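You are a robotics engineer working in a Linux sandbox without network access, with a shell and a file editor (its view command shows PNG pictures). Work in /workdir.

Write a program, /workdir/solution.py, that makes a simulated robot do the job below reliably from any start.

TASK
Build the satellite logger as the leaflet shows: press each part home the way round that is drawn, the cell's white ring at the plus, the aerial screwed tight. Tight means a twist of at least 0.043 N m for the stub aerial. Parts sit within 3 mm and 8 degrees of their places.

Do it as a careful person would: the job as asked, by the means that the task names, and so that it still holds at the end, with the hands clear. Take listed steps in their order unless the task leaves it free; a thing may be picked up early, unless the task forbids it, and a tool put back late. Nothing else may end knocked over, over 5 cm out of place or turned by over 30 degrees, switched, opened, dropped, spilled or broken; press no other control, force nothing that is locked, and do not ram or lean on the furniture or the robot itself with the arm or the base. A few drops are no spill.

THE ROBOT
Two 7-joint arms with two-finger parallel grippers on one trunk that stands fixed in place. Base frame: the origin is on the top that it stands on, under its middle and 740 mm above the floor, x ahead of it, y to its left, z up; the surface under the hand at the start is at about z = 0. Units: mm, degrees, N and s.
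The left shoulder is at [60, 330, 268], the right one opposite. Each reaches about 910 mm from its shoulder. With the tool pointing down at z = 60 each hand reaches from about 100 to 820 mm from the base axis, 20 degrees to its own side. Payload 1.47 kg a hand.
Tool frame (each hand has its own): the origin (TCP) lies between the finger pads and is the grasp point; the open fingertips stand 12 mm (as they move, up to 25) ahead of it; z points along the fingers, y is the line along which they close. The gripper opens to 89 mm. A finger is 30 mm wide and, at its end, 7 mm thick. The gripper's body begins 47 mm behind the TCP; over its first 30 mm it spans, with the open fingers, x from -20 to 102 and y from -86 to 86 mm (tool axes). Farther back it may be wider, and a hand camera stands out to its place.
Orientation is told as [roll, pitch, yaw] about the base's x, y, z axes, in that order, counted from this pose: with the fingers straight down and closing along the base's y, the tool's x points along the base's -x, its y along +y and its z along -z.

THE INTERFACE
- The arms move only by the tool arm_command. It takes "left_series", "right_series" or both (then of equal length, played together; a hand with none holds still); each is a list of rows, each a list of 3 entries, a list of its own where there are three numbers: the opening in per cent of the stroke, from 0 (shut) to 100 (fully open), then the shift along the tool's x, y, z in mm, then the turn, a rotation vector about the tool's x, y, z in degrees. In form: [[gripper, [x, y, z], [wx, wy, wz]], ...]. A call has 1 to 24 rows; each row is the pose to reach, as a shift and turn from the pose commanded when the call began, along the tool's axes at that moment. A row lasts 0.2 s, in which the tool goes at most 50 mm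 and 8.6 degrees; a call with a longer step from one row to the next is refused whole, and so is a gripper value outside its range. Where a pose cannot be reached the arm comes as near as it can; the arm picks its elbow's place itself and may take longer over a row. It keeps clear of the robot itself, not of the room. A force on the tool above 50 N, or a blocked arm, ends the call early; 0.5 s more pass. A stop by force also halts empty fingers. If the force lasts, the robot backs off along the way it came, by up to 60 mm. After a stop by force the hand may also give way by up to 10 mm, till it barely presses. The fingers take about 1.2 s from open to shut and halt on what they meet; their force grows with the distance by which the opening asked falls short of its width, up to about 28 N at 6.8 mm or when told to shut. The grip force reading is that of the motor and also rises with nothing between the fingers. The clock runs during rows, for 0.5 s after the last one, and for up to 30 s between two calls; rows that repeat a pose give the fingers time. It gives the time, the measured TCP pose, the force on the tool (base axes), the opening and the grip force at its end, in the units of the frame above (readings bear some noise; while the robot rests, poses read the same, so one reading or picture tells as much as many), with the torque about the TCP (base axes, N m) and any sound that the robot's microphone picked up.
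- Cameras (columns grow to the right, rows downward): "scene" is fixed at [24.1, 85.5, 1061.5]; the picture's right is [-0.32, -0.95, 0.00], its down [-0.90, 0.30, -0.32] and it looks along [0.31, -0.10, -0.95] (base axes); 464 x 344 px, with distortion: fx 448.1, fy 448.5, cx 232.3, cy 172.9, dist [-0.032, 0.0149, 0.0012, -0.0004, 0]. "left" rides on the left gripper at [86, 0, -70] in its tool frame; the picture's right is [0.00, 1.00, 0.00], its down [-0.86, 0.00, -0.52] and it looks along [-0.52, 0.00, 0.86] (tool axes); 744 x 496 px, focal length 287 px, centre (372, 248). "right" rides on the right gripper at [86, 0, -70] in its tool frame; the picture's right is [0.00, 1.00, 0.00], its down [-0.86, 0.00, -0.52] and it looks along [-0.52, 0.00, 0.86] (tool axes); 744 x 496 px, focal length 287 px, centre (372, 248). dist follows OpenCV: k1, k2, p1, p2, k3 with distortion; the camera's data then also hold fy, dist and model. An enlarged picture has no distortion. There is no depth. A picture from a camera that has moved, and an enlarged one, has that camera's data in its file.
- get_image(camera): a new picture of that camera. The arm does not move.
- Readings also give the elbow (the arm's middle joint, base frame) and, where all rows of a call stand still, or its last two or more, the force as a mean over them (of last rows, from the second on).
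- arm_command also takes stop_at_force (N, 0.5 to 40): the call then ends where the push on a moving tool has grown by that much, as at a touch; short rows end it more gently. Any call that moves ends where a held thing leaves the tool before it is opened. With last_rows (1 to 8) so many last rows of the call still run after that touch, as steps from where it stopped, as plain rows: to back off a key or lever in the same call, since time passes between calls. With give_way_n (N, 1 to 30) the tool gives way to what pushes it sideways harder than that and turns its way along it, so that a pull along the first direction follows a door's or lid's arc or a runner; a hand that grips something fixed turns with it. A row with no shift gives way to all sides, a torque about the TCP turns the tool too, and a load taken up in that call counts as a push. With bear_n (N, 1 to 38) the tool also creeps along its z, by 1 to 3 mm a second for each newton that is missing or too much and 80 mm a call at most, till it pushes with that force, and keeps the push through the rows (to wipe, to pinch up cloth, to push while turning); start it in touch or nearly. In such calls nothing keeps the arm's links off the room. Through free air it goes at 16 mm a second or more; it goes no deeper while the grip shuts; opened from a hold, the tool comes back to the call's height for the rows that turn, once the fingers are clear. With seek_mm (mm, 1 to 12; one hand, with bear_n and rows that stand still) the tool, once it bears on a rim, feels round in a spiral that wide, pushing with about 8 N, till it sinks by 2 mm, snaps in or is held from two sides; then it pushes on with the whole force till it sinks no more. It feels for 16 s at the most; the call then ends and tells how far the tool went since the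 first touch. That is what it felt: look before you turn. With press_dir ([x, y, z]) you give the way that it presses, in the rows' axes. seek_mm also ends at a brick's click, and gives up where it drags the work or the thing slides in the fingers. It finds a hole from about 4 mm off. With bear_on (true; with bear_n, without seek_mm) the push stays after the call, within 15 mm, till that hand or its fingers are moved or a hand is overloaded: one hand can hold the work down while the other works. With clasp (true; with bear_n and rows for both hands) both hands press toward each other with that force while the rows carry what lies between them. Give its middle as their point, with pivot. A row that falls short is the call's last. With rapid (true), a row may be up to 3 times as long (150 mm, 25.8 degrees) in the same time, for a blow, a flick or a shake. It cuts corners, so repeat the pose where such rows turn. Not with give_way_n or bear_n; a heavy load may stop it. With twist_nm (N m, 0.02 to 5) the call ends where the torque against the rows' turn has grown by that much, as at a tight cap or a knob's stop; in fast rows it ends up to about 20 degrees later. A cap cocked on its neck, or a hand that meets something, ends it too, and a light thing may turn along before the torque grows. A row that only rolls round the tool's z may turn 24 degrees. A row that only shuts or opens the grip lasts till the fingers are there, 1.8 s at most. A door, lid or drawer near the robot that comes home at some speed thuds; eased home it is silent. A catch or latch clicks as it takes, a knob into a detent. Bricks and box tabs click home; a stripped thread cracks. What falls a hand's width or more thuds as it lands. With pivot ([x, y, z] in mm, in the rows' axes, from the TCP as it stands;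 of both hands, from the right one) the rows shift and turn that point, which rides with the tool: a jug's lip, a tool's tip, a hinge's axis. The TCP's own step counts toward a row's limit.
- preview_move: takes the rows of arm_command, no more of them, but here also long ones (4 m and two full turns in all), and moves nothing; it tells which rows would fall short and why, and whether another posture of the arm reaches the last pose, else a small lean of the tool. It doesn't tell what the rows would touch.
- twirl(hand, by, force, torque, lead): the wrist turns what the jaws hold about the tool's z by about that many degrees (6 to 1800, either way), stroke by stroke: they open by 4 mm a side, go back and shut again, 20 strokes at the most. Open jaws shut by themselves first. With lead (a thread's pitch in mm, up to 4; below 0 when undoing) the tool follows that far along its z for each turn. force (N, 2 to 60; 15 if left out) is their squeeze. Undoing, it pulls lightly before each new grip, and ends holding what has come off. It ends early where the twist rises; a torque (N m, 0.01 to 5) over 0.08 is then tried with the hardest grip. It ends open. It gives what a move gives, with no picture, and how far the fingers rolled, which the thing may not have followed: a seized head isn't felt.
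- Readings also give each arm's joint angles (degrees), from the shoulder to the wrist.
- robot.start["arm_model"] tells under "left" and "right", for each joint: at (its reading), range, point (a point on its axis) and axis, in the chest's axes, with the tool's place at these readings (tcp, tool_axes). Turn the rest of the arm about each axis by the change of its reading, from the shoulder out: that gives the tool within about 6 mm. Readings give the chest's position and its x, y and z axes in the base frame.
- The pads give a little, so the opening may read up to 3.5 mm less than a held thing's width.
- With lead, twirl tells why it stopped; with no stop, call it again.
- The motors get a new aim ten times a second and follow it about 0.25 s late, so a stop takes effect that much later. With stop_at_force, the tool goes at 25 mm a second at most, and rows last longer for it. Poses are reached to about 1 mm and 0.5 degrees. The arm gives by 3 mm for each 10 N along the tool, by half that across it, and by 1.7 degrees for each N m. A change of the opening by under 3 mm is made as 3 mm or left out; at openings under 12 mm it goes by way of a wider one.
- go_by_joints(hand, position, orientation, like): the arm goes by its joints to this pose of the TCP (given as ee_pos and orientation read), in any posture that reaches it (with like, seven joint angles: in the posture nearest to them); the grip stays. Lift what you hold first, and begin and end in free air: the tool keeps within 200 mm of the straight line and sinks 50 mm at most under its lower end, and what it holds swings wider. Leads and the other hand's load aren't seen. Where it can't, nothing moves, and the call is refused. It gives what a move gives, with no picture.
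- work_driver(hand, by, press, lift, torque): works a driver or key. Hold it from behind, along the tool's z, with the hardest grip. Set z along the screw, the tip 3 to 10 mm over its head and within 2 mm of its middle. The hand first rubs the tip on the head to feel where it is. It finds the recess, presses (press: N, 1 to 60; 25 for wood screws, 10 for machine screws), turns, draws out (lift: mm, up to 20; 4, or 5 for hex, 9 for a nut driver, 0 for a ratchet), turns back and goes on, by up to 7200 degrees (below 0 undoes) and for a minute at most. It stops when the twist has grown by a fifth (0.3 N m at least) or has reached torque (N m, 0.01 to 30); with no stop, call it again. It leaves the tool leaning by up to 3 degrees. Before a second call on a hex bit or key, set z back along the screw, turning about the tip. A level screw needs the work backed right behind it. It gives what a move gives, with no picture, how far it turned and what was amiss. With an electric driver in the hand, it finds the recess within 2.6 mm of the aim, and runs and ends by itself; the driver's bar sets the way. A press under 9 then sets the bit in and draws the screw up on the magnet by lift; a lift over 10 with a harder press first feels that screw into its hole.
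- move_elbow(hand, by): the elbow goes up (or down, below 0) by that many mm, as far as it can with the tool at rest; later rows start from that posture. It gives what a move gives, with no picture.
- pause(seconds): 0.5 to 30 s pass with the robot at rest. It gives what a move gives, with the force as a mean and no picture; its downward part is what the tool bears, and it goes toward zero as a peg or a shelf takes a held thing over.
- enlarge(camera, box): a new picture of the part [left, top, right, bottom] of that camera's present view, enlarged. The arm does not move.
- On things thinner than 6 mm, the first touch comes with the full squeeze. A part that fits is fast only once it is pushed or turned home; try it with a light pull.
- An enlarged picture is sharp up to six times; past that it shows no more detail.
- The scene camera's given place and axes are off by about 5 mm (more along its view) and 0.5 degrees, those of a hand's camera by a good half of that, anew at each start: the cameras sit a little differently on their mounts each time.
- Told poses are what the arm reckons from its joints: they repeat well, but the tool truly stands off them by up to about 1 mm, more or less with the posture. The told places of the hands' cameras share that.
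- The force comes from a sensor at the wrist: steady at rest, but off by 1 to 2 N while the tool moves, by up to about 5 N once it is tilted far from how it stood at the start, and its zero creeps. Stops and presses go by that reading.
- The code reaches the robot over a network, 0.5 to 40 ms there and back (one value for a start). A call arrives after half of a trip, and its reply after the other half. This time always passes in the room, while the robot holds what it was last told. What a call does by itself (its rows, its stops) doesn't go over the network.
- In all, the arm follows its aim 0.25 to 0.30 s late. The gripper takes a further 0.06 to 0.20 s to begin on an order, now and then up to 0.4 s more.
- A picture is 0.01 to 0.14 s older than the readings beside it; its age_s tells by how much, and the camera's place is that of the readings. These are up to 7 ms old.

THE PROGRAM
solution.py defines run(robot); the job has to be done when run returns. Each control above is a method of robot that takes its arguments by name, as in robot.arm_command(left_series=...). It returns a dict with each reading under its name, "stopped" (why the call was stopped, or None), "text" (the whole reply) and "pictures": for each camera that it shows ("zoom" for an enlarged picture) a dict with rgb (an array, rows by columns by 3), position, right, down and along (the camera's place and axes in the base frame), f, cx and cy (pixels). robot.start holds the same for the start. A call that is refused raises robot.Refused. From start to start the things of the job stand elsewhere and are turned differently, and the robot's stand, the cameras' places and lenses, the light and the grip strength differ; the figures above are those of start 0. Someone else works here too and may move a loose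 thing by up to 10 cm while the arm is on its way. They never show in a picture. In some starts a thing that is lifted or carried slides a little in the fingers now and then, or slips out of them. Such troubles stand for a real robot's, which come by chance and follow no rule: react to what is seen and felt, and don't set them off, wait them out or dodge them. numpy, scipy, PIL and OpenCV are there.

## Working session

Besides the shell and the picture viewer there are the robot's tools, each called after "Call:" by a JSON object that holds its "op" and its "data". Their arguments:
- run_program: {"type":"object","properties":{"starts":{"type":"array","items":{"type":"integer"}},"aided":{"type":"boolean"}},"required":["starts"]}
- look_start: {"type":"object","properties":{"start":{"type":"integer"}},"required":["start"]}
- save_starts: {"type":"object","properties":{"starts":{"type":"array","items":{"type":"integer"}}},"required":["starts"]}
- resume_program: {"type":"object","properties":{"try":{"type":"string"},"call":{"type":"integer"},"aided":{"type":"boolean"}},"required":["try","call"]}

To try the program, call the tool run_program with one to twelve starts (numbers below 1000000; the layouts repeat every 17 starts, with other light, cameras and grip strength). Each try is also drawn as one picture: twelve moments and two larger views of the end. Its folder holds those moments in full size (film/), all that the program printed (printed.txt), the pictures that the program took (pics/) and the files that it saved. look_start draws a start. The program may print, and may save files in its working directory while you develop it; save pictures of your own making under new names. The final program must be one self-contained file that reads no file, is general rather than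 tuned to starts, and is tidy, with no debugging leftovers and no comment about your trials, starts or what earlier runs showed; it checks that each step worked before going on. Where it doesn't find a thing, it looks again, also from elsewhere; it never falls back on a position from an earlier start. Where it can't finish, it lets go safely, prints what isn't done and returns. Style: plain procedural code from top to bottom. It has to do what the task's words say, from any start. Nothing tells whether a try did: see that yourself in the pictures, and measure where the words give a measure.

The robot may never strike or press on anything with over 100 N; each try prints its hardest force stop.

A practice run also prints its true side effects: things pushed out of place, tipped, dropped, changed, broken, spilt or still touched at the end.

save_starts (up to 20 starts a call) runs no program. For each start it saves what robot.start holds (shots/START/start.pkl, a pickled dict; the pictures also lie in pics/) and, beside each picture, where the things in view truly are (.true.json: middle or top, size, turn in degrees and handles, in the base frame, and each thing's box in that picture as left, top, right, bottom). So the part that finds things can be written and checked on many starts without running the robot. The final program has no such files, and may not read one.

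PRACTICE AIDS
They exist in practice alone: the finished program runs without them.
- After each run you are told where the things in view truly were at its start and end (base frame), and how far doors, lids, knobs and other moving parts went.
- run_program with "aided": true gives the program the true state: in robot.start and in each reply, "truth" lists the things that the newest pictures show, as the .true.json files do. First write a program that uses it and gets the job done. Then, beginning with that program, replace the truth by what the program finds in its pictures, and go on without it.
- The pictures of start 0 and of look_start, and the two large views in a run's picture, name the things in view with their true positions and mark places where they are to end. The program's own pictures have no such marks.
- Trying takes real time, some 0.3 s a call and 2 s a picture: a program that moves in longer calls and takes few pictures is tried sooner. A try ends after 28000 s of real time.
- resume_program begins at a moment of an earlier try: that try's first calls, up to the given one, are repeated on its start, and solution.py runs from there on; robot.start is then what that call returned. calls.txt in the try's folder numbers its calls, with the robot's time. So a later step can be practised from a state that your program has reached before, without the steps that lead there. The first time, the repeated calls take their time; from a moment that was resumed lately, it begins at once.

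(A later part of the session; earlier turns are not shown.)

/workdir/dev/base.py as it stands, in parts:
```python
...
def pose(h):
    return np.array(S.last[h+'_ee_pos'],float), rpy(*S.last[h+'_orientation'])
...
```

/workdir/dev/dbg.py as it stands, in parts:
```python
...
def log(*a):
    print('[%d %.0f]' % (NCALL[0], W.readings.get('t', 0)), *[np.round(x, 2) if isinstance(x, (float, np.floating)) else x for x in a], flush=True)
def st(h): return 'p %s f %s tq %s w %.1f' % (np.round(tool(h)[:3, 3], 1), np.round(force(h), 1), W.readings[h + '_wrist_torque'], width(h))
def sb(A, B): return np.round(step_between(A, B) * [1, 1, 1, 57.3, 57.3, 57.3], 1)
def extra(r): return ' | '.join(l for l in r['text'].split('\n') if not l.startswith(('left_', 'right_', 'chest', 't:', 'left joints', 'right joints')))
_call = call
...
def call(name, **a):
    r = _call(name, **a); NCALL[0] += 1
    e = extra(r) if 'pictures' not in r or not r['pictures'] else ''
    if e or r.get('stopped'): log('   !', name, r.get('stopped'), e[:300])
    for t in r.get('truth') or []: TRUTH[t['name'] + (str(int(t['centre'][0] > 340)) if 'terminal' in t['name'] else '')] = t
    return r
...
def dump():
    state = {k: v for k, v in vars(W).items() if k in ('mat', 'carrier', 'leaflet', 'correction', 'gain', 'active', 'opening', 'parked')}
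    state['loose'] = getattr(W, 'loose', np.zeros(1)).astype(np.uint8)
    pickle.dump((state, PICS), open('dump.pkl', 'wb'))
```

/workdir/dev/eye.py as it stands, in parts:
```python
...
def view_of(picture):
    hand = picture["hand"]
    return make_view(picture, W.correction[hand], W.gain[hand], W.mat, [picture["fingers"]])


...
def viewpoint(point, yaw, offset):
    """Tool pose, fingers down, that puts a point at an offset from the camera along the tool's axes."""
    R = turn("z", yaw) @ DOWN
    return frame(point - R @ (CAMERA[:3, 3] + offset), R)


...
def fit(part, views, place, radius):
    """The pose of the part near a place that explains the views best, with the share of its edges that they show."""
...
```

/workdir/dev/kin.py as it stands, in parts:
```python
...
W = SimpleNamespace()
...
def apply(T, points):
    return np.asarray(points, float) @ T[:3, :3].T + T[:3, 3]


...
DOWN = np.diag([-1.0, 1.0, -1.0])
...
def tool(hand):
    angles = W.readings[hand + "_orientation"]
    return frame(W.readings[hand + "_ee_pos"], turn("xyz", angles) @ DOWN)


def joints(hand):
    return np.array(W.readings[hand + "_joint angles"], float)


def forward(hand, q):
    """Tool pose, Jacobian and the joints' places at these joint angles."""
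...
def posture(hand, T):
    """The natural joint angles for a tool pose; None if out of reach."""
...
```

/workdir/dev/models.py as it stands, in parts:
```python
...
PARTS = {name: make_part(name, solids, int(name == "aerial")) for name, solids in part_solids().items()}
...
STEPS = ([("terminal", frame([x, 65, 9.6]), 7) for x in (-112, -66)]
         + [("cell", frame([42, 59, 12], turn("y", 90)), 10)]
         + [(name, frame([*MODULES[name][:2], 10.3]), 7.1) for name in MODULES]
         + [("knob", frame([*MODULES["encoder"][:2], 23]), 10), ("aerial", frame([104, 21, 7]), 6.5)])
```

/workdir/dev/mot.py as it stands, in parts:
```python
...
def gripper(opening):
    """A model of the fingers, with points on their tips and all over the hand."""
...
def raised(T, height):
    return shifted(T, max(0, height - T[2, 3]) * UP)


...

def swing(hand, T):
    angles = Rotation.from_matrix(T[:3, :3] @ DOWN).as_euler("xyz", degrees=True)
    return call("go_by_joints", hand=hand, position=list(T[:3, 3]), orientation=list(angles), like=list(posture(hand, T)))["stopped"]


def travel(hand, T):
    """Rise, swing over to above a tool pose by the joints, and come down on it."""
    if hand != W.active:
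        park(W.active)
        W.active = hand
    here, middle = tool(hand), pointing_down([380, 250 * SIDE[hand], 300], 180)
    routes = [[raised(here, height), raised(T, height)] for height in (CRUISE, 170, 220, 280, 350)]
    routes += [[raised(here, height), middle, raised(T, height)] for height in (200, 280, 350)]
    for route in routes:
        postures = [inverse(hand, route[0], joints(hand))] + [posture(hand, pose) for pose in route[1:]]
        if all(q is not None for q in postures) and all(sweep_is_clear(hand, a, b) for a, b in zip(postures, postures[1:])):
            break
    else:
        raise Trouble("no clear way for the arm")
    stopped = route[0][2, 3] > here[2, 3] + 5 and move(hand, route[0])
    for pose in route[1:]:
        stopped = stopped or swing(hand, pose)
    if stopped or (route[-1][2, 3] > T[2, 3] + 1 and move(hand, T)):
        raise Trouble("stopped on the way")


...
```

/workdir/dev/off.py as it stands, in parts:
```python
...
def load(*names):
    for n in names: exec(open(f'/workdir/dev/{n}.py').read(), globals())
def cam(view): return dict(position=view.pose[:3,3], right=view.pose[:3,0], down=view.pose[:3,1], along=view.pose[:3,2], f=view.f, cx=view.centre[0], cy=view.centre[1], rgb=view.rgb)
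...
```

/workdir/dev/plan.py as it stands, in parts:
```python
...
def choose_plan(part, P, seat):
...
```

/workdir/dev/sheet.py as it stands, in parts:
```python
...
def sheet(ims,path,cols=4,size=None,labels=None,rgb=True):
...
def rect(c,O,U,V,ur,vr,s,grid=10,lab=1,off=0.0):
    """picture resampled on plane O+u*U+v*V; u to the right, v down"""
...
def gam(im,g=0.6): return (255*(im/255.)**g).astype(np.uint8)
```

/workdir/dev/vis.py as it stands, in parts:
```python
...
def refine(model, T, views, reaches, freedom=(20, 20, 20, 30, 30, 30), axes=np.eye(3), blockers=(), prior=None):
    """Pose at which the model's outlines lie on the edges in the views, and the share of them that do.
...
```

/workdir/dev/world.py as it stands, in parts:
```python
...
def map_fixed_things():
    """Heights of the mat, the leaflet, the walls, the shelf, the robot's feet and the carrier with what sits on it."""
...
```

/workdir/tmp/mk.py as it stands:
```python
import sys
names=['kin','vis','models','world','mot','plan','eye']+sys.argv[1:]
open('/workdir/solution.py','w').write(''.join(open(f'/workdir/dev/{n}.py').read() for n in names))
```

Call:
{"op": "run_program", "data": {"starts": [0], "aided": true}}

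```text
start 0: the program crashed; ended at 91 s after 56 calls; force stops 0; side effects: logger terminal is still touched; picture: runs/014_start0/film.png
truly, at the start (base frame, mm): carrier board middle [308.0, -68.0, 29.0], turned -90.0 degrees; logger controller middle [189.0, 85.0, 6.0], turned 179.0 degrees; logger display middle [253.0, 177.0, 18.0], turned -90.0 degrees; satellite receiver middle [202.0, 298.0, 16.0], turned -24.0 degrees; motion sensor middle [333.0, 107.0, 18.0], turned -90.0 degrees; memory module middle [149.0, -5.0, 6.0], turned -66.0 degrees; radio module middle [272.0, 291.0, 15.0], turned 1.0 degrees; charging module middle [363.0, -449.0, 14.0], turned 110.0 degrees; menu encoder middle [206.0, -354.0, 16.0], turned 129.0 degrees; screw terminal middle [447.0, -216.0, 15.0], turned -85.0 degrees; screw terminal middle [233.0, -256.0, 15.0], turned 12.0 degrees; menu knob middle [278.0, -327.0, 16.0], turned 32.0 degrees; stub aerial middle [323.0, -383.0, 36.0], turned -90.0 degrees; logger cell middle [367.0, -337.0, 17.0], turned -177.0 degrees; logger work board middle [338.0, -68.0, 9.0], turned -90.0 degrees; leaflet middle [608.0, -62.0, 133.0], turned -89.0 degrees
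truly, at the end (base frame, mm): carrier board middle [308.0, -68.0, 29.0], turned -90.0 degrees; logger controller middle [189.0, 85.0, 6.0], turned 179.0 degrees; logger display middle [253.0, 177.0, 18.0], turned -90.0 degrees; satellite receiver middle [202.0, 298.0, 16.0], turned -24.0 degrees; motion sensor middle [333.0, 107.0, 18.0], turned -90.0 degrees; memory module middle [149.0, -5.0, 6.0], turned -66.0 degrees; radio module middle [272.0, 291.0, 15.0], turned 1.0 degrees; charging module middle [363.0, -449.0, 14.0], turned 110.0 degrees; menu encoder middle [206.0, -354.0, 16.0], turned 129.0 degrees; screw terminal middle [447.0, -216.0, 15.0], turned -85.0 degrees; screw terminal middle [231.0, -256.0, 107.0], turned 12.0 degrees; menu knob middle [278.0, -327.0, 16.0], turned 32.0 degrees; logger cell middle [367.0, -326.0, 17.0], turned -177.0 degrees; logger work board middle [338.0, -68.0, 9.0], turned -90.0 degrees; blue work t-shirt middle [351.0, -577.0, 44.0], its own corners (two of the hem, then the upper outer ends) [[343.0, -483.0, 3.0], [370.0, -588.0, 2.0], [222.0, -496.0, 12.0], [410.0, -508.0, 1.0]], the middle of its top edge [319.0, -687.0, 5.0], 12% lying open; leaflet middle [608.0, -62.0, 133.0], turned -89.0 degrees
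[35 60] set up [337.21 -67.62  -0.  ] [308.94 -67.79  31.49] [510.21 -47.65   0.  ] [array([-1.9, -0.7,  4.4, -0.3,  0.1,  0.1]), array([-0.9,  0.6, -5. , -0. ,  0.1,  0.1])]
[42 70] terminal [ 231.86 -252.98   14.46] share 0.7 tilt 89.79 right False 7.75 [ 437.  -127.    15.5]
[46 82] pre [ 0.2  0.1  0.3 -0.1 -0.2 -0.1] 0.76
[52 88] at [-0.1  0.6  0.4 -0.2 -0.1 -0. ] p [ 236.9 -276.5   37.5] f [ 0.1  0.8 -1.6] tq [0.13, 0.03, 0.02] w 22.4
[53 89] shut p [ 236.8 -276.4   37.5] f [ 0.   0.8 -1.4] tq [0.13, 0.05, 0.04] w 17.2 16.9
Traceback (most recent call last):
  File "solution.py", line 1307, in run
    place = apply(set_down(part, plan, held), part.middle)
                  ~~~~~~~~^^^^^^^^^^^^^^^^^^
  File "solution.py", line 1206, in set_down
    travel(hand, shifted(plan.goal @ np.linalg.inv(held), 14 * UP))
    ~~~~~~^^^^^^^^^^^^^^^^^^^^^^^^^^^^^^^^^^^^^^^^^^^^^^^^^^^^^^^^^
  File "solution.py", line 784, in travel
    stopped = stopped or swing(hand, pose)
                         ~~~~~^^^^^^^^^^^^
  File "solution.py", line 765, in swing
    return call("go_by_joints", hand=hand, position=list(T[:3, 3]), orientation=list(angles), like=list(posture(hand, T)))["stopped"]
           ~~~~^^^^^^^^^^^^^^^^^^^^^^^^^^^^^^^^^^^^^^^^^^^^^^^^^^^^^^^^^^^^^^^^^^^^^^^^^^^^^^^^^^^^^^^^^^^^^^^^^^^^^^^^^^^
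  File "solution.py", line 1164, in call
    r = _call(name, **a); NCALL[0] += 1
  File "solution.py", line 60, in call
    reply = getattr(W.robot, name)(**arguments)
Refused: it found no way there; nothing moved
```

```bash
cd /workdir; wc -l dev/{kin,vis,models,world,mot,plan,eye}.py; cat >> dev/off.py <<'E'
def restore(run,start):
    state,pics=pickle.load(open(f'/workdir/runs/{run}_start{start}/dump.pkl','rb'))
    W.robot=SimpleNamespace(start=pickle.load(open(f'/workdir/shots/{start%17}/start.pkl','rb'))); W.readings=dict(W.robot.start)
    vars(W).update(state); W.loose=W.loose.astype(np.float32); W.seated=[]; W.failed=[]; W.looks=[]; map_fixed_things()
    for p in pics: p['rgb']=cv2.imdecode(p['jpg'],1); p['fingers']=(gripper(round(p['width'])),p['tool'])
    return pics
def ALL(*more): load('kin','vis','models','world','mot','plan','eye',*more)
def heat(area=None):
    area=area or np.s_[230:830,int(W.mat[1,3]+950-620):int(W.mat[1,3]+950+560)]
    return cv2.applyColorMap((np.sqrt(np.maximum(W.loose,W.fixed*(W.fixed>8))[area]/170).clip(0,1)*255).astype(np.uint8)[::-1,::-1],cv2.COLORMAP_TURBO)[...,::-1]
E
cat > tmp/x.py <<'E'
exec(open('dev/off.py').read()); ALL(); pics=restore('014',0)
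V=[view_of(p) for p in pics if 36<=p['call']<=42]; part=PARTS['terminal']
P,sh=fit(part,V,np.array([233,-256,8.]),20); W.active='right'
plan=choose_plan(part,P,W.carrier@STEPS[1][1])
A=raised(plan.start@plan.grasp,130); B=raised(plan.goal@plan.grasp,130)
a,b=posture('right',A),posture('right',B); print(a,b,plan.cost)
for q in np.linspace(a,b,10): T=forward('right',q)[0]; print(T[:3,3],T[:3,2])
cv2.imwrite('tmp/a.png',heat()[...,::-1])
E
python3 tmp/x.py
```

```text
  117 dev/kin.py
  330 dev/vis.py
   98 dev/models.py
   94 dev/world.py
  156 dev/mot.py
  158 dev/plan.py
  198 dev/eye.py
 1151 total
[ -32.57  -20.92    0.    165.02   36.68   82.15 -155.65] [ 12.15  -3.25   0.   143.    52.07  45.31  62.66] 7.748239037701303
[ 236.43 -276.55  130.15] [-0.16  0.8  -0.58]
[ 259.82 -276.05  126.57] [-0.16  0.77 -0.62]
[ 284.08 -272.29  123.93] [-0.15  0.73 -0.66]
[ 308.73 -265.13  122.22] [-0.14  0.7  -0.7 ]
[ 333.28 -254.47  121.43] [-0.13  0.67 -0.73]
[ 357.22 -240.28  121.53] [-0.11  0.65 -0.76]
[ 380.04 -222.63  122.49] [-0.08  0.62 -0.78]
[ 401.25 -201.63  124.25] [-0.06  0.6  -0.8 ]
[ 420.39 -177.45  126.78] [-0.03  0.59 -0.81]
[ 437.   -150.35  130.  ] [ 0.    0.57 -0.82]
```

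```bash
cd /workdir; tail -5 runs/014_start0/calls.txt; cat >> tmp/x.py <<'E'
open('dev/t9.py','w').write('''
def run(robot):
    W.robot=robot; W.readings=dict(robot.start); W.opening={'right':0}
    print(list(robot.start)); print(joints('right'),tool('right'))
    a,b=np.array(%s),np.array(%s)
    poses=np.array(%s)
    def go(T,q):
        angles = Rotation.from_matrix(T[:3, :3] @ DOWN).as_euler("xyz", degrees=True)
        try:
            call("go_by_joints", hand='right', position=list(T[:3, 3]), orientation=list(angles), **({} if q is None else dict(like=list(q)))); log('ok',joints('right'),st('right'))
        except robot.Refused as e: log('refused',e,q)
    go(poses[-1],b)
    for T,q in zip(poses,np.linspace(a,b,len(poses))): go(T,q)
    go(poses[0],a)
    go(poses[3],(a+b)/2)
    go(poses[-1],b)
'''%(a.tolist(),b.tolist(),[forward('right',q)[0].tolist() for q in np.linspace(a,b,7)]))
E
python3 tmp/x.py >/dev/null; python3 tmp/mk.py dbg t9
```

```text
51 86.4 s arm_command
52 87.5 s arm_command
53 88.9 s arm_command
54 89.6 s arm_command
55 90.7 s arm_command
```

Call:
{"op": "resume_program", "data": {"try": "runs/014_start0", "call": 55, "aided": true}}

```text
start 0: the program ran to its end; ended at 106 s after 11 calls; force stops 0; side effects: logger terminal is still touched; picture: runs/015_start0/film.png
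truly, at the start (base frame, mm): carrier board middle [308.0, -68.0, 29.0], turned -90.0 degrees; logger controller middle [189.0, 85.0, 6.0], turned 179.0 degrees; logger display middle [253.0, 177.0, 18.0], turned -90.0 degrees; satellite receiver middle [202.0, 298.0, 16.0], turned -24.0 degrees; motion sensor middle [333.0, 107.0, 18.0], turned -90.0 degrees; memory module middle [149.0, -5.0, 6.0], turned -66.0 degrees; radio module middle [272.0, 291.0, 15.0], turned 1.0 degrees; charging module middle [363.0, -449.0, 14.0], turned 110.0 degrees; menu encoder middle [206.0, -354.0, 16.0], turned 129.0 degrees; screw terminal middle [447.0, -216.0, 15.0], turned -85.0 degrees; screw terminal middle [233.0, -256.0, 15.0], turned 12.0 degrees; menu knob middle [278.0, -327.0, 16.0], turned 32.0 degrees; stub aerial middle [323.0, -383.0, 36.0], turned -90.0 degrees; logger cell middle [367.0, -337.0, 17.0], turned -177.0 degrees; logger work board middle [338.0, -68.0, 9.0], turned -90.0 degrees; leaflet middle [608.0, -62.0, 133.0], turned -89.0 degrees
truly, at the end (base frame, mm): carrier board middle [308.0, -68.0, 29.0], turned -90.0 degrees; logger controller middle [189.0, 85.0, 6.0], turned 179.0 degrees; logger display middle [253.0, 177.0, 18.0], turned -90.0 degrees; satellite receiver middle [202.0, 298.0, 16.0], turned -24.0 degrees; motion sensor middle [333.0, 107.0, 18.0], turned -90.0 degrees; memory module middle [149.0, -5.0, 6.0], turned -66.0 degrees; radio module middle [272.0, 291.0, 15.0], turned 1.0 degrees; charging module middle [363.0, -449.0, 14.0], turned 110.0 degrees; menu encoder middle [206.0, -354.0, 16.0], turned 129.0 degrees; screw terminal middle [447.0, -216.0, 15.0], turned -85.0 degrees; screw terminal middle [436.0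, -128.0, 109.0], turned 179.0 degrees; menu knob middle [278.0, -327.0, 16.0], turned 32.0 degrees; stub aerial middle [323.0, -383.0, 36.0], turned -90.0 degrees; logger cell middle [367.0, -326.0, 17.0], turned -177.0 degrees; logger work board middle [338.0, -68.0, 9.0], turned -90.0 degrees; leaflet middle [608.0, -62.0, 133.0], turned -89.0 degrees
['stopped', 'text', 't', 'left_ee_pos', 'left_orientation', 'left_wrist_force', 'left_wrist_torque', 'left_width', 'left_grasp_force', 'left_joint angles', 'left_elbow', 'right_ee_pos', 'right_orientation', 'right_wrist_force', 'right_wrist_torque', 'right_width', 'right_grasp_force', 'right_joint angles', 'right_elbow', "right joints allow a turn about the tool's z of", 'chest position', 'chest axes', 'truth', 'pictures', 'arm_model']
[ -29.9  -21.2   -2.8  165.2   35.9   81.6 -155. ] [[  -0.13    0.98   -0.16  235.6 ]
 [   0.56    0.2     0.8  -277.  ]
 [   0.82    0.02   -0.58  130.2 ]
 [   0.      0.      0.      1.  ]]
[0 91] refused it found no way there; nothing moved [ 12.15  -3.25   0.   143.    52.07  45.31  62.66]
[1 92] ok [ -29.9  -21.    -2.8  165.1   36.    81.5 -155. ] p [ 236.  -277.1  129.9] f [ 0.1  1.  -1.8] tq [0.12, 0.04, 0.03] w 17.2
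[2 93] ok [ -23.7  -18.    -1.3  161.3   39.    75.7 -119.2] p [ 272.4 -274.8  125. ] f [-0.1  0.8 -1.6] tq [0.09, 0.02, 0.01] w 17.2
[3 94] ok [-17.7 -15.3   0.2 157.8  41.9  69.8 -83. ] p [ 308.6 -265.   122.7] f [-0.1  0.8 -1.4] tq [0.06, 0.01, 0.0] w 17.2
[4 96] ok [ -9.8 -12.   -0.3 153.9  44.3  63.6 -46.3] p [ 346.  -247.9  121.5] f [-0.4  0.9 -0.9] tq [0.0, -0.04, -0.04] w 17.2
[5 97] ok [ -2.5  -8.8  -0.3 150.2  47.1  57.6 -10.4] p [ 380.2 -222.5  121.9] f [-0.2  0.6 -1.1] tq [0.02, -0.01, -0.01] w 17.2
[6 99] ok [ -0.4  -6.1   5.  146.4  49.9  51.9  25.7] p [ 411.8 -190.3  125.7] f [-0.3  0.9 -1.1] tq [-0.02, -0.03, -0.02] w 17.2
[7 100] ok [  2.3  -3.2   9.8 142.9  52.7  45.6  62.1] p [ 437.2 -150.4  129.6] f [-0.5  0.7 -1. ] tq [0.0, -0.07, -0.05] w 17.2
[7 100] refused it found no way there; nothing moved [ -32.57  -20.92    0.    165.02   36.68   82.15 -155.65]
[8 103] ok [ -9.1 -12.   -1.  153.8  44.   63.6 -46. ] p [ 345.9 -247.8  121.8] f [-0.3  0.8 -1.3] tq [0.03, -0.01, -0.01] w 17.2
[9 106] ok [  6.9  -3.2   5.1 143.   52.7  45.6  62.2] p [ 436.7 -150.5  129.7] f [-0.8  0.6 -1.1] tq [0.02, -0.09, -0.06] w 17.2
```

```bash
cd /workdir; python3 - <<'E'
s=open('dev/mot.py').read()
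a=s.index("def swing"); b=s.index("def travel")
s=s[:a]+'''def swing(hand, first, last, limit=110):
    """Go by the joints from one posture to another, in halves where the way is long; tells why it stopped."""
    if np.abs(last - first).max() < limit:
        T = forward(hand, last)[0]
        angles = Rotation.from_matrix(T[:3, :3] @ DOWN).as_euler("xyz", degrees=True)
        try:
            return call("go_by_joints", hand=hand, position=list(T[:3, 3]), orientation=list(angles), like=list(last))["stopped"]
        except W.robot.Refused:
            if np.abs(last - first).max() < 20:
                return "refused"
    return swing(hand, first, (first + last) / 2) or swing(hand, (first + last) / 2, last)


'''+s[b:]
s=s.replace('''    for pose in route[1:]:
        stopped = stopped or swing(hand, pose)
''','''    for first, last in zip(postures, postures[1:]):
        stopped = stopped or swing(hand, first, last)
''').replace("def swing(hand, first, last, limit=110):","def swing(hand, first, last):").replace("< limit:","< 110:")
open('dev/mot.py','w').write(s)
E
python3 tmp/mk.py dbg t8
```

```text
(no output)
```

Call:
{"op": "run_program", "data": {"starts": [0], "aided": true}}

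```text
start 0: the program crashed; ended at 222 s after 191 calls; force stops 1, the hardest at 50 N; side effects: none; picture: runs/016_start0/film.png
truly, at the start (base frame, mm): carrier board middle [308.0, -68.0, 29.0], turned -90.0 degrees; logger controller middle [189.0, 85.0, 6.0], turned 179.0 degrees; logger display middle [253.0, 177.0, 18.0], turned -90.0 degrees; satellite receiver middle [202.0, 298.0, 16.0], turned -24.0 degrees; motion sensor middle [333.0, 107.0, 18.0], turned -90.0 degrees; memory module middle [149.0, -5.0, 6.0], turned -66.0 degrees; radio module middle [272.0, 291.0, 15.0], turned 1.0 degrees; charging module middle [363.0, -449.0, 14.0], turned 110.0 degrees; menu encoder middle [206.0, -354.0, 16.0], turned 129.0 degrees; screw terminal middle [447.0, -216.0, 15.0], turned -85.0 degrees; screw terminal middle [233.0, -256.0, 15.0], turned 12.0 degrees; menu knob middle [278.0, -327.0, 16.0], turned 32.0 degrees; stub aerial middle [323.0, -383.0, 36.0], turned -90.0 degrees; logger cell middle [367.0, -337.0, 17.0], turned -177.0 degrees; logger work board middle [338.0, -68.0, 9.0], turned -90.0 degrees; leaflet middle [608.0, -62.0, 133.0], turned -89.0 degrees
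truly, at the end (base frame, mm): carrier board middle [308.0, -68.0, 29.0], turned -90.0 degrees; logger controller middle [189.0, 85.0, 6.0], turned 179.0 degrees; logger display middle [253.0, 177.0, 18.0], turned -90.0 degrees; satellite receiver middle [202.0, 298.0, 16.0], turned -24.0 degrees; motion sensor middle [333.0, 107.0, 18.0], turned -90.0 degrees; memory module middle [149.0, -5.0, 6.0], turned -66.0 degrees; radio module middle [272.0, 291.0, 15.0], turned 1.0 degrees; charging module middle [363.0, -449.0, 14.0], turned 110.0 degrees; menu encoder middle [206.0, -354.0, 16.0], turned 129.0 degrees; screw terminal middle [447.0, -216.0, 15.0], turned -85.0 degrees; screw terminal middle [374.0, -2.0, 45.0], turned -90.0 degrees; menu knob middle [278.0, -327.0, 16.0], turned 32.0 degrees; stub aerial middle [323.0, -383.0, 36.0], turned -90.0 degrees; logger cell middle [368.0, -110.0, 44.0], turned -90.0 degrees; blue work t-shirt middle [351.0, -577.0, 44.0], its own corners (two of the hem, then the upper outer ends) [[343.0, -483.0, 3.0], [370.0, -588.0, 2.0], [222.0, -496.0, 12.0], [410.0, -508.0, 1.0]], the middle of its top edge [319.0, -687.0, 5.0], 12% lying open; logger work board middle [338.0, -68.0, 9.0], turned -90.0 degrees
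 0.1 -0.5] tq [-0.01, 0.02, 0.0] w 18.2
[173 207]    ! arm_command None stops so far: 1, the hardest at 50 N
[173 207]   press [-6.9  0.4 -0.3  0.2  0.  -0.2] p [ 368.7 -111.1   71.5] f [-0.2 -1.   2.4] tq [0.02, 0.03, 0.02] w 18.2
[174 207]    ! arm_command None stops so far: 1, the hardest at 50 N
[174 207]   press [-6.   0.5 -0.2  0.1  0.  -0.2] p [ 368.8 -111.2   70.6] f [-1.2 -1.3  4.7] tq [0.0, 0.01, 0.0] w 18.2
[175 208]    ! arm_command None stops so far: 1, the hardest at 50 N
[175 208]   press [-4.3  0.6 -0.2  0.1  0.  -0.2] p [ 368.9 -111.2   68.9] f [-1.2 -1.3  4.9] tq [-0.01, 0.04, 0.01] w 18.2
[176 209]    ! arm_command None stops so far: 1, the hardest at 50 N
[176 209]   press [-1.9  0.6 -0.2  0.1  0.1 -0.1] p [ 368.8 -111.2   66.5] f [-0.4  0.6  2.5] tq [0.03, 0.03, 0.01] w 18.2
[177 210]    ! arm_command None heard: snap | stops so far: 1, the hardest at 50 N
[177 210]   press [-0.7  0.7 -0.3  0.1  0.1 -0.1] p [ 368.9 -111.1   65.3] f [-0.8  0.8  3.6] tq [0.0, 0.01, 0.0] w 18.2
[178 210]    ! arm_command None stops so far: 1, the hardest at 50 N
[178 210]   ease p [ 368.9 -111.1   65.1] f [-0.7 -1.   3.2] tq [0.08, 0.03, 0.01] w 18.2
[179 211]    ! arm_command None stops so far: 1, the hardest at 50 N
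[179 211]   ease p [ 368.8 -111.2   65.1] f [ 3.9  2.3 -3.4] tq [0.06, -0.06, 0.05] w 18.2
[180 212]    ! arm_command None stops so far: 1, the hardest at 50 N
[180 212]   ease p [ 368.9 -111.1   65.1] f [0.4 0.5 0.4] tq [0.03, 0.0, 0.01] w 18.2
[181 213]    ! arm_command None stops so far: 1, the hardest at 50 N
[182 214]    ! arm_command None stops so far: 1, the hardest at 50 N
[183 214] end [-0.2  0.5 -0.2  0.1  0.2  0.2] 0.81
[184 217]    ! arm_command None stops so far: 1, the hardest at 50 N
[185 218]    ! arm_command None stops so far: 1, the hardest at 50 N
[186 221]    ! go_by_joints None stops so far: 1, the hardest at 50 N
[188 222]    ! go_by_joints None stops so far: 1, the hardest at 50 N
Traceback (most recent call last):
  File "solution.py", line 1303, in run
    views = look_closely(place + 10 * UP, 45)
  File "solution.py", line 1024, in look_closely
    travel(hand, T)
    ~~~~~~^^^^^^^^^
  File "solution.py", line 794, in travel
    raise Trouble("stopped on the way")
<run_path>.Trouble: stopped on the way
```

```bash
cd /workdir; sed -i "s/'left_', 'right_', 'chest', 't:',/'left_', 'right_', 'chest', 't:', 'stops so far',/" dev/dbg.py; grep -v "None stops so far" runs/016_start0/printed.txt | cut -c1-170 | sed 's/ tq \[[^]]*\]//' | head -90
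```

```text
[40 64] set up [337.43 -68.15  -0.  ] [308.88 -67.57  31.49] [510.44 -48.27  -0.  ] [array([-1.9, -0.8,  4.5, -0.3,  0.1,  0.1]), array([-1. ,  0.3, -5. , -0.1,  0.2,  0.
[47 75] terminal [ 231.8  -253.23   14.19] share 0.7 tilt 89.64 right False 7.81 [ 437.  -127.    15.5]
[54 90] pre [ 0.3 -0.  -0.6 -0.3 -0.1 -0.1] 0.78
[60 95] at [ 0.1  0.3  0.3 -0.1 -0.4 -0.1] p [ 236.3 -275.9   37.5] f [ 0.1  0.8 -1.6] w 22.4
[61 96] shut p [ 236.3 -276.    37.5] f [ 0.3  0.9 -1.5] w 17.2 16.9
[67 105] held [-0.6  1.6  1.5  1.3 -0.3  0.2] 0.81
[73 109]   down [-0.3 -0.3  0.3 -0.1  0.3  0. ] p [ 438.5 -151.9   40.5] f [-0.4  0.8 -1.3] w 16.8
[74 110]   down [ 0.1 -0.3  0.6 -0.1  0.2 -0. ] p [ 438.8 -151.9   40.8] f [-0.4  0.6 -1.1] w 16.8
[75 111]   down [-0.3 -0.6 -0.3 -0.   0.2 -0. ] p [ 438.4 -152.2   39.9] f [-0.7  0.4 -0.1] w 16.8
[76 112]   down [-0.2 -0.7 -0.2  0.1  0.2 -0. ] p [ 438.5 -152.3   39.9] f [-1.3  0.3  1.6] w 16.8
[93 130] terminal [ 437.03 -128.91   15.12] share 0.81 tilt 0.02 right True 0.44 [373.82  -1.57  41.47]
[97 136] pre [0.1 0.1 0.1 0.  0.  0.2] 0.76
[100 139] at [-0.7 -0.2  0.1  0.1 -0.3  0.1] p [ 436.2 -128.8   37.3] f [0.2 0.4 0.2] w 22.1
[101 140] shut p [ 436.3 -128.8   37.3] f [0.2 0.5 0.1] w 12.9 12.8
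[106 145] held [ 0.1 -0.1  0.5  0.1 -0.1 -0.1] 0.49
[106 145] seat [-0.4  0.3  0.6 -0.1 -0.1  0. ] 0.75
[112 150]   press [-0.3  0.4  7.1  0.  -0.   0.1] p [374.6  -1.6  71.6] f [0.1 0.3 0.1] w 12.9
[113 151]   press [ 0.1  0.3  5.   0.  -0.   0.1] p [374.5  -2.   69.5] f [ 0.1  0.3 -0.1] w 12.9
[114 152]   press [-0.   0.4  5.1  0.   0.1  0.1] p [374.6  -1.9  69.6] f [-1.4 -1.3  4.4] w 12.9
[115 152]   press [0.1 0.5 4.9 0.  0.2 0.1] p [374.7  -2.1  69.4] f [-2.  -1.7  8.1] w 12.9
[116 153]   press [0.2 0.6 4.9 0.  0.3 0.1] p [374.8  -2.2  69.4] f [-2.9 -2.2 10. ] w 12.9
[117 154]   press [0.2 0.6 4.8 0.  0.3 0.1] p [374.8  -2.2  69.3] f [-3.2 -4.4 13.9] w 12.9
[118 155]   press [0.3 0.7 4.8 0.1 0.4 0.1] p [374.8  -2.3  69.3] f [-3.9 -4.3 17.2] w 12.9
[119 155]   press [ 0.5  0.7  3.9  0.3  0.5 -0. ] p [374.7  -2.6  68.4] f [-3.3 -4.1 20.1] w 12.9
[120 156]   press [ 0.5  0.7  3.9  0.5  0.5 -0. ] p [374.7  -2.6  68.4] f [-4.1 -4.2 23.6] w 12.9
[121 157]   press [ 0.6  0.7  3.8  0.6  0.6 -0. ] p [374.6  -2.7  68.3] f [-4.9 -3.9 27.1] w 12.9
[122 158]   press [ 0.6  0.6  3.8  0.6  0.7 -0. ] p [374.5  -2.7  68.3] f [-4.8 -5.8 31.1] w 12.9
[123 159]    ! arm_command stopped in row 1 (right hand): the force on the tool passed its limit at 50 N (the readings are from after the stop); the commanded pose is now
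[123 159]   press [ 1.5  0.4 -0.3  0.7  0.7  0.2] p [374.3  -3.6  64.2] f [-0.1  0.6  0.6] w 12.9
[124 159]   press [ 1.5  0.4 -0.3  0.6  0.7  0.2] p [374.3  -3.6  64.2] f [-1.4 -1.1  4.7] w 12.9
[125 160]   press [ 1.5  0.4 -0.3  0.6  0.7  0.2] p [374.3  -3.6  64.2] f [-3.3 -2.8  9.2] w 12.9
[126 161]   press [ 1.5  0.4 -0.3  0.6  0.7  0.2] p [374.3  -3.6  64.2] f [-3.9 -2.7 12.9] w 12.9
[127 162]   press [ 1.5  0.4 -0.3  0.7  0.7  0.1] p [374.3  -3.6  64.2] f [-3.8 -4.6 16.8] w 12.9
[128 162]   press [ 1.5  0.3 -0.4  0.8  0.8  0.1] p [374.2  -3.7  64.1] f [-4.8 -4.5 20.1] w 12.9
[129 163]   press [ 1.5  0.4 -0.4  0.9  0.9  0.1] p [374.2  -3.7  64.1] f [-4.1 -4.8 22.9] w 12.9
[130 164]   press [ 1.4  0.4 -0.4  1.   1.   0.2] p [374.2  -3.7  64.1] f [-5.  -4.7 26.2] w 12.9
[131 165]   press [ 1.4  0.5 -0.4  1.1  1.1  0.2] p [374.2  -3.7  64.1] f [-5.6 -4.4 29.6] w 12.9
[132 166]   press [ 1.4  0.4 -0.4  1.2  1.1  0.2] p [374.1  -3.7  64.1] f [-4.7 -4.3 32.4] w 12.9
[133 166]   press [ 1.5  0.4 -0.4  1.2  1.2  0.2] p [374.1  -3.8  64.1] f [-5.2 -4.1 35.6] w 12.9
[134 167]   ease p [373.9  -4.   64.2] f [7.4 8.2 5.8] w 12.9
[135 168]   ease p [373.9  -4.   64.2] f [7.  7.8 0.9] w 12.9
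[136 169]   ease p [374.   -3.9  64.2] f [4.  5.9 2.6] w 12.9
[137 169]   ease p [374.   -3.9  64.2] f [4.  4.7 1.4] w 12.9
[140 172] end [ 0.   0.1  0.6 -0.1  0.2  0.1] 0.54
[149 182] cell [ 366.46 -327.04   16.68] share 0.74 tilt 0.26 right True 1.23 [ 367.86 -109.58   43.57]
[153 189] pre [-0.3  0.3  0.1  0.   0.9  0. ] 0.74
[159 194] at [-0.   0.6  0.   0.1  0.2 -0. ] p [ 365.6 -328.    38. ] f [0.1 0.1 0. ] w 27.7
[160 196] shut p [ 365.6 -327.9   37.9] f [-0.1 -0.1  0. ] w 18.2 18.4
[165 200] held [ 1.6 -0.3 -0.6 -0.1  0.3 -0. ] 0.73
[165 200] seat [-0.5  0.3  0.7 -0.1 -0.1 -0. ] 0.74
[171 205]   press [-10.6   0.7  -0.4   0.2   0.   -0.2] p [ 369.  -111.    75.2] f [ 0.1  0.1 -0.4] w 18.2
[172 206]   press [-8.3  0.5 -0.4  0.2  0.  -0.2] p [ 368.8 -111.    72.9] f [ 0.1  0.1 -0.5] w 18.2
[173 207]   press [-6.9  0.4 -0.3  0.2  0.  -0.2] p [ 368.7 -111.1   71.5] f [-0.2 -1.   2.4] w 18.2
[174 207]   press [-6.   0.5 -0.2  0.1  0.  -0.2] p [ 368.8 -111.2   70.6] f [-1.2 -1.3  4.7] w 18.2
[175 208]   press [-4.3  0.6 -0.2  0.1  0.  -0.2] p [ 368.9 -111.2   68.9] f [-1.2 -1.3  4.9] w 18.2
[176 209]   press [-1.9  0.6 -0.2  0.1  0.1 -0.1] p [ 368.8 -111.2   66.5] f [-0.4  0.6  2.5] w 18.2
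[177 210]    ! arm_command None heard: snap | stops so far: 1, the hardest at 50 N
[177 210]   press [-0.7  0.7 -0.3  0.1  0.1 -0.1] p [ 368.9 -111.1   65.3] f [-0.8  0.8  3.6] w 18.2
[178 210]   ease p [ 368.9 -111.1   65.1] f [-0.7 -1.   3.2] w 18.2
[179 211]   ease p [ 368.8 -111.2   65.1] f [ 3.9  2.3 -3.4] w 18.2
[180 212]   ease p [ 368.9 -111.1   65.1] f [0.4 0.5 0.4] w 18.2
[183 214] end [-0.2  0.5 -0.2  0.1  0.2  0.2] 0.81
Traceback (most recent call last):
  File "solution.py", line 1303, in run
    views = look_closely(place + 10 * UP, 45)
  File "solution.py", line 1024, in look_closely
    travel(hand, T)
    ~~~~~~^^^^^^^^^
  File "solution.py", line 794, in travel
    raise Trouble("stopped on the way")
<run_path>.Trouble: stopped on the way
```

```bash
cd /workdir; grep "^\[123" runs/016_start0/printed.txt | head -1; tail -9 runs/016_start0/calls.txt; cat > tmp/x.py <<'E'
exec(open('dev/off.py').read()); ALL(); pics=restore('016',0)
for p in pics[-3:]: print(p['call'],p['hand'],p['tool'][:3,3],p['tool'][:3,0],posture(p['hand'],p['tool']))
point=np.array([206,-354,10.]); T0=pics[-1]['tool']; yaw=np.degrees(np.arctan2(-T0[1,0],-T0[0,0])); print(yaw)
for x, y in ((-0.09, -0.4), (-0.47, 0), (-0.09, 0.4)):
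  for h in (200,260):
    T=viewpoint(point,round(yaw/30)*30,h*np.array([x,y,1])); print(h,T[:3,3],posture(pics[-1]['hand'],T))
ims=[gam(p['rgb'],0.7)[48:448,172:572] for p in pics if 77<=p['call']<=146 and p['point'] is not None]
print([p['call'] for p in pics if 77<=p['call']<=146])
sheet(ims,'tmp/a.png',4)
E
python3 tmp/x.py
```

```text
[123 159]    ! arm_command stopped in row 1 (right hand): the force on the tool passed its limit at 50 N (the readings are from after the stop); the commanded pose is now the measured one stops so far: 1, the hardest at 50 N | stopped in row 1 (right hand): the force on the tool passed its limit at 50 N (the readings are from after the stop); the commanded pose is now the measured one
180 212.0 s arm_command
181 213.3 s arm_command
182 214.1 s arm_command
183 214.1 s enlarge
184 217.3 s arm_command
185 218.3 s arm_command
186 220.8 s go_by_joints
187 220.8 s enlarge
188 222.1 s go_by_joints
165 right [ 367.2 -110.9   82.4] [0. 1. 0.] [ 35.54  -2.73  -0.   147.34  -0.3   35.14 -54.12]
183 right [ 368.7 -111.    84.3] [ 0.    1.   -0.01] [ 35.48  -2.73  -0.   146.87  -0.71  35.78 -53.84]
187 right [ 312.1 -295.4  207.7] [-0.87  0.5   0.  ] [   7.85  -44.39    0.    156.91   -0.08   67.54 -142.22]
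-29.89999999999999
200 [ 304.89 -318.72  140.  ] [   2.6   -41.53   -0.    166.96    0.     54.56 -147.4 ]
260 [ 312.21 -295.23  200.  ] [   7.81  -44.04   -0.    158.02    0.     66.01 -142.19]
200 [ 199.07 -350.    140.  ] [  -8.24  -83.47   -0.    180.79   -0.     82.67 -158.24]
260 [ 174.65 -335.9   200.  ] [  -3.02  -88.53   -0.    171.53   -0.     96.98 -153.02]
200 [ 224.89 -457.28  140.  ] [-37.7  -53.77  -0.   172.52   0.    61.24 172.3 ]
260 [ 208.21 -475.37  200.  ] [-44.48 -57.48  -0.   163.99   0.    73.47 165.52]
[82, 84, 86, 89, 91, 93, 97, 106, 140, 145]
```

View /workdir/tmp/a.png

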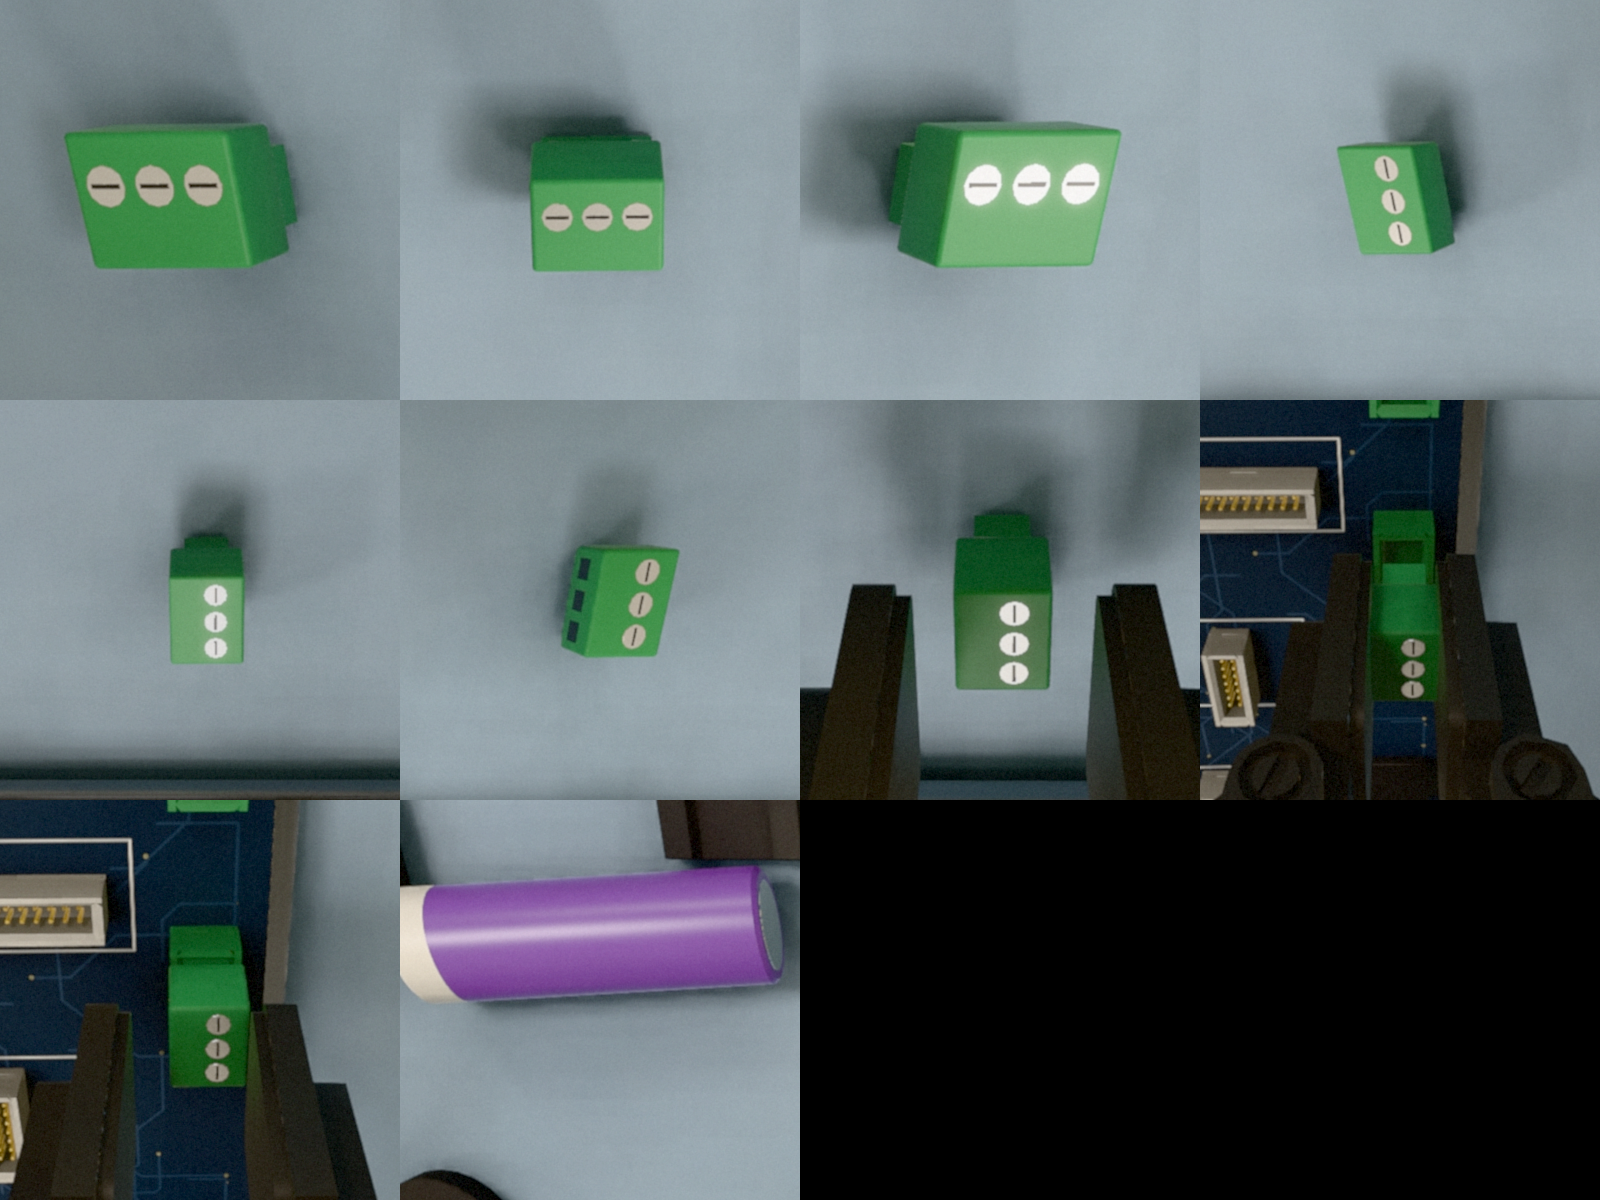

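```bash
cd /workdir; python3 -c "
import cv2,glob
f=sorted(glob.glob('runs/016_start0/film/*'))[-1]; im=cv2.imread(f); print(f,im.shape); cv2.imwrite('tmp/b.png',cv2.resize(im,None,fx=900/im.shape[1],fy=900/im.shape[1]))"
```

```text
runs/016_start0/film/11_222s.png (400, 640, 3)
```

View /workdir/tmp/b.png

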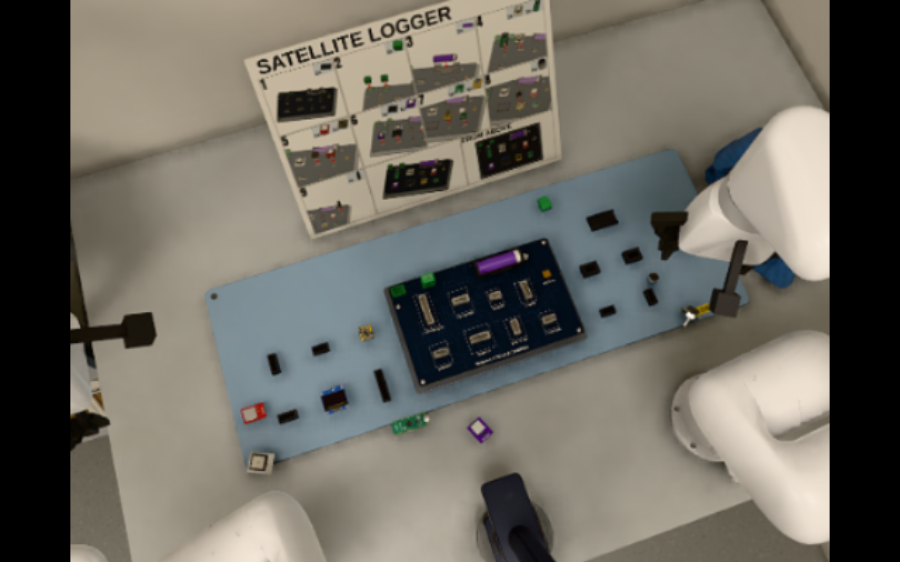

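```bash
cd /workdir
cat > tmp/x.py <<'E'
exec(open('dev/off.py').read()); ALL(); pics=restore('016',0)
V=[view_of(p) for p in pics if 82<=p['call']<=93]; part=PARTS['terminal']
P,sh=fit(part,V[3:],np.array([437,-128,8.]),20); print(P,sh)
ims=[]
for v in (V[0],V[4]):
    Q,sh=refine(part,P,[v],(2,1.5,1,0.6),(1,1,1,1,1,1)); ims.append(gam(rect(cam(v),apply(Q,[0,0,12.9]),Q[:3,0],-Q[:3,1],(-10,10),(-10,10),20,2,1),0.7))
for s in (-1,1):
    v=max(V,key=lambda v:s*(v.pose[:3,3]-P[:3,3])@P[:3,1]); Q,sh=refine(part,P,[v],(2,1.5,1,0.6),(1,1,1,1,1,1))
    ims.append(gam(rect(cam(v),apply(Q,[0,s*6.4,0]),Q[:3,0],-Q[:3,2],(-10,10),(-16,4),20,2,1),0.7))
sheet(ims,'tmp/a.png',4)
E
python3 tmp/x.py
```

```text
[[   1.     -0.01    0.    437.02]
 [   0.01    1.     -0.   -128.91]
 [  -0.      0.      1.     15.1 ]
 [   0.      0.      0.      1.  ]] 0.8151344982389835
```

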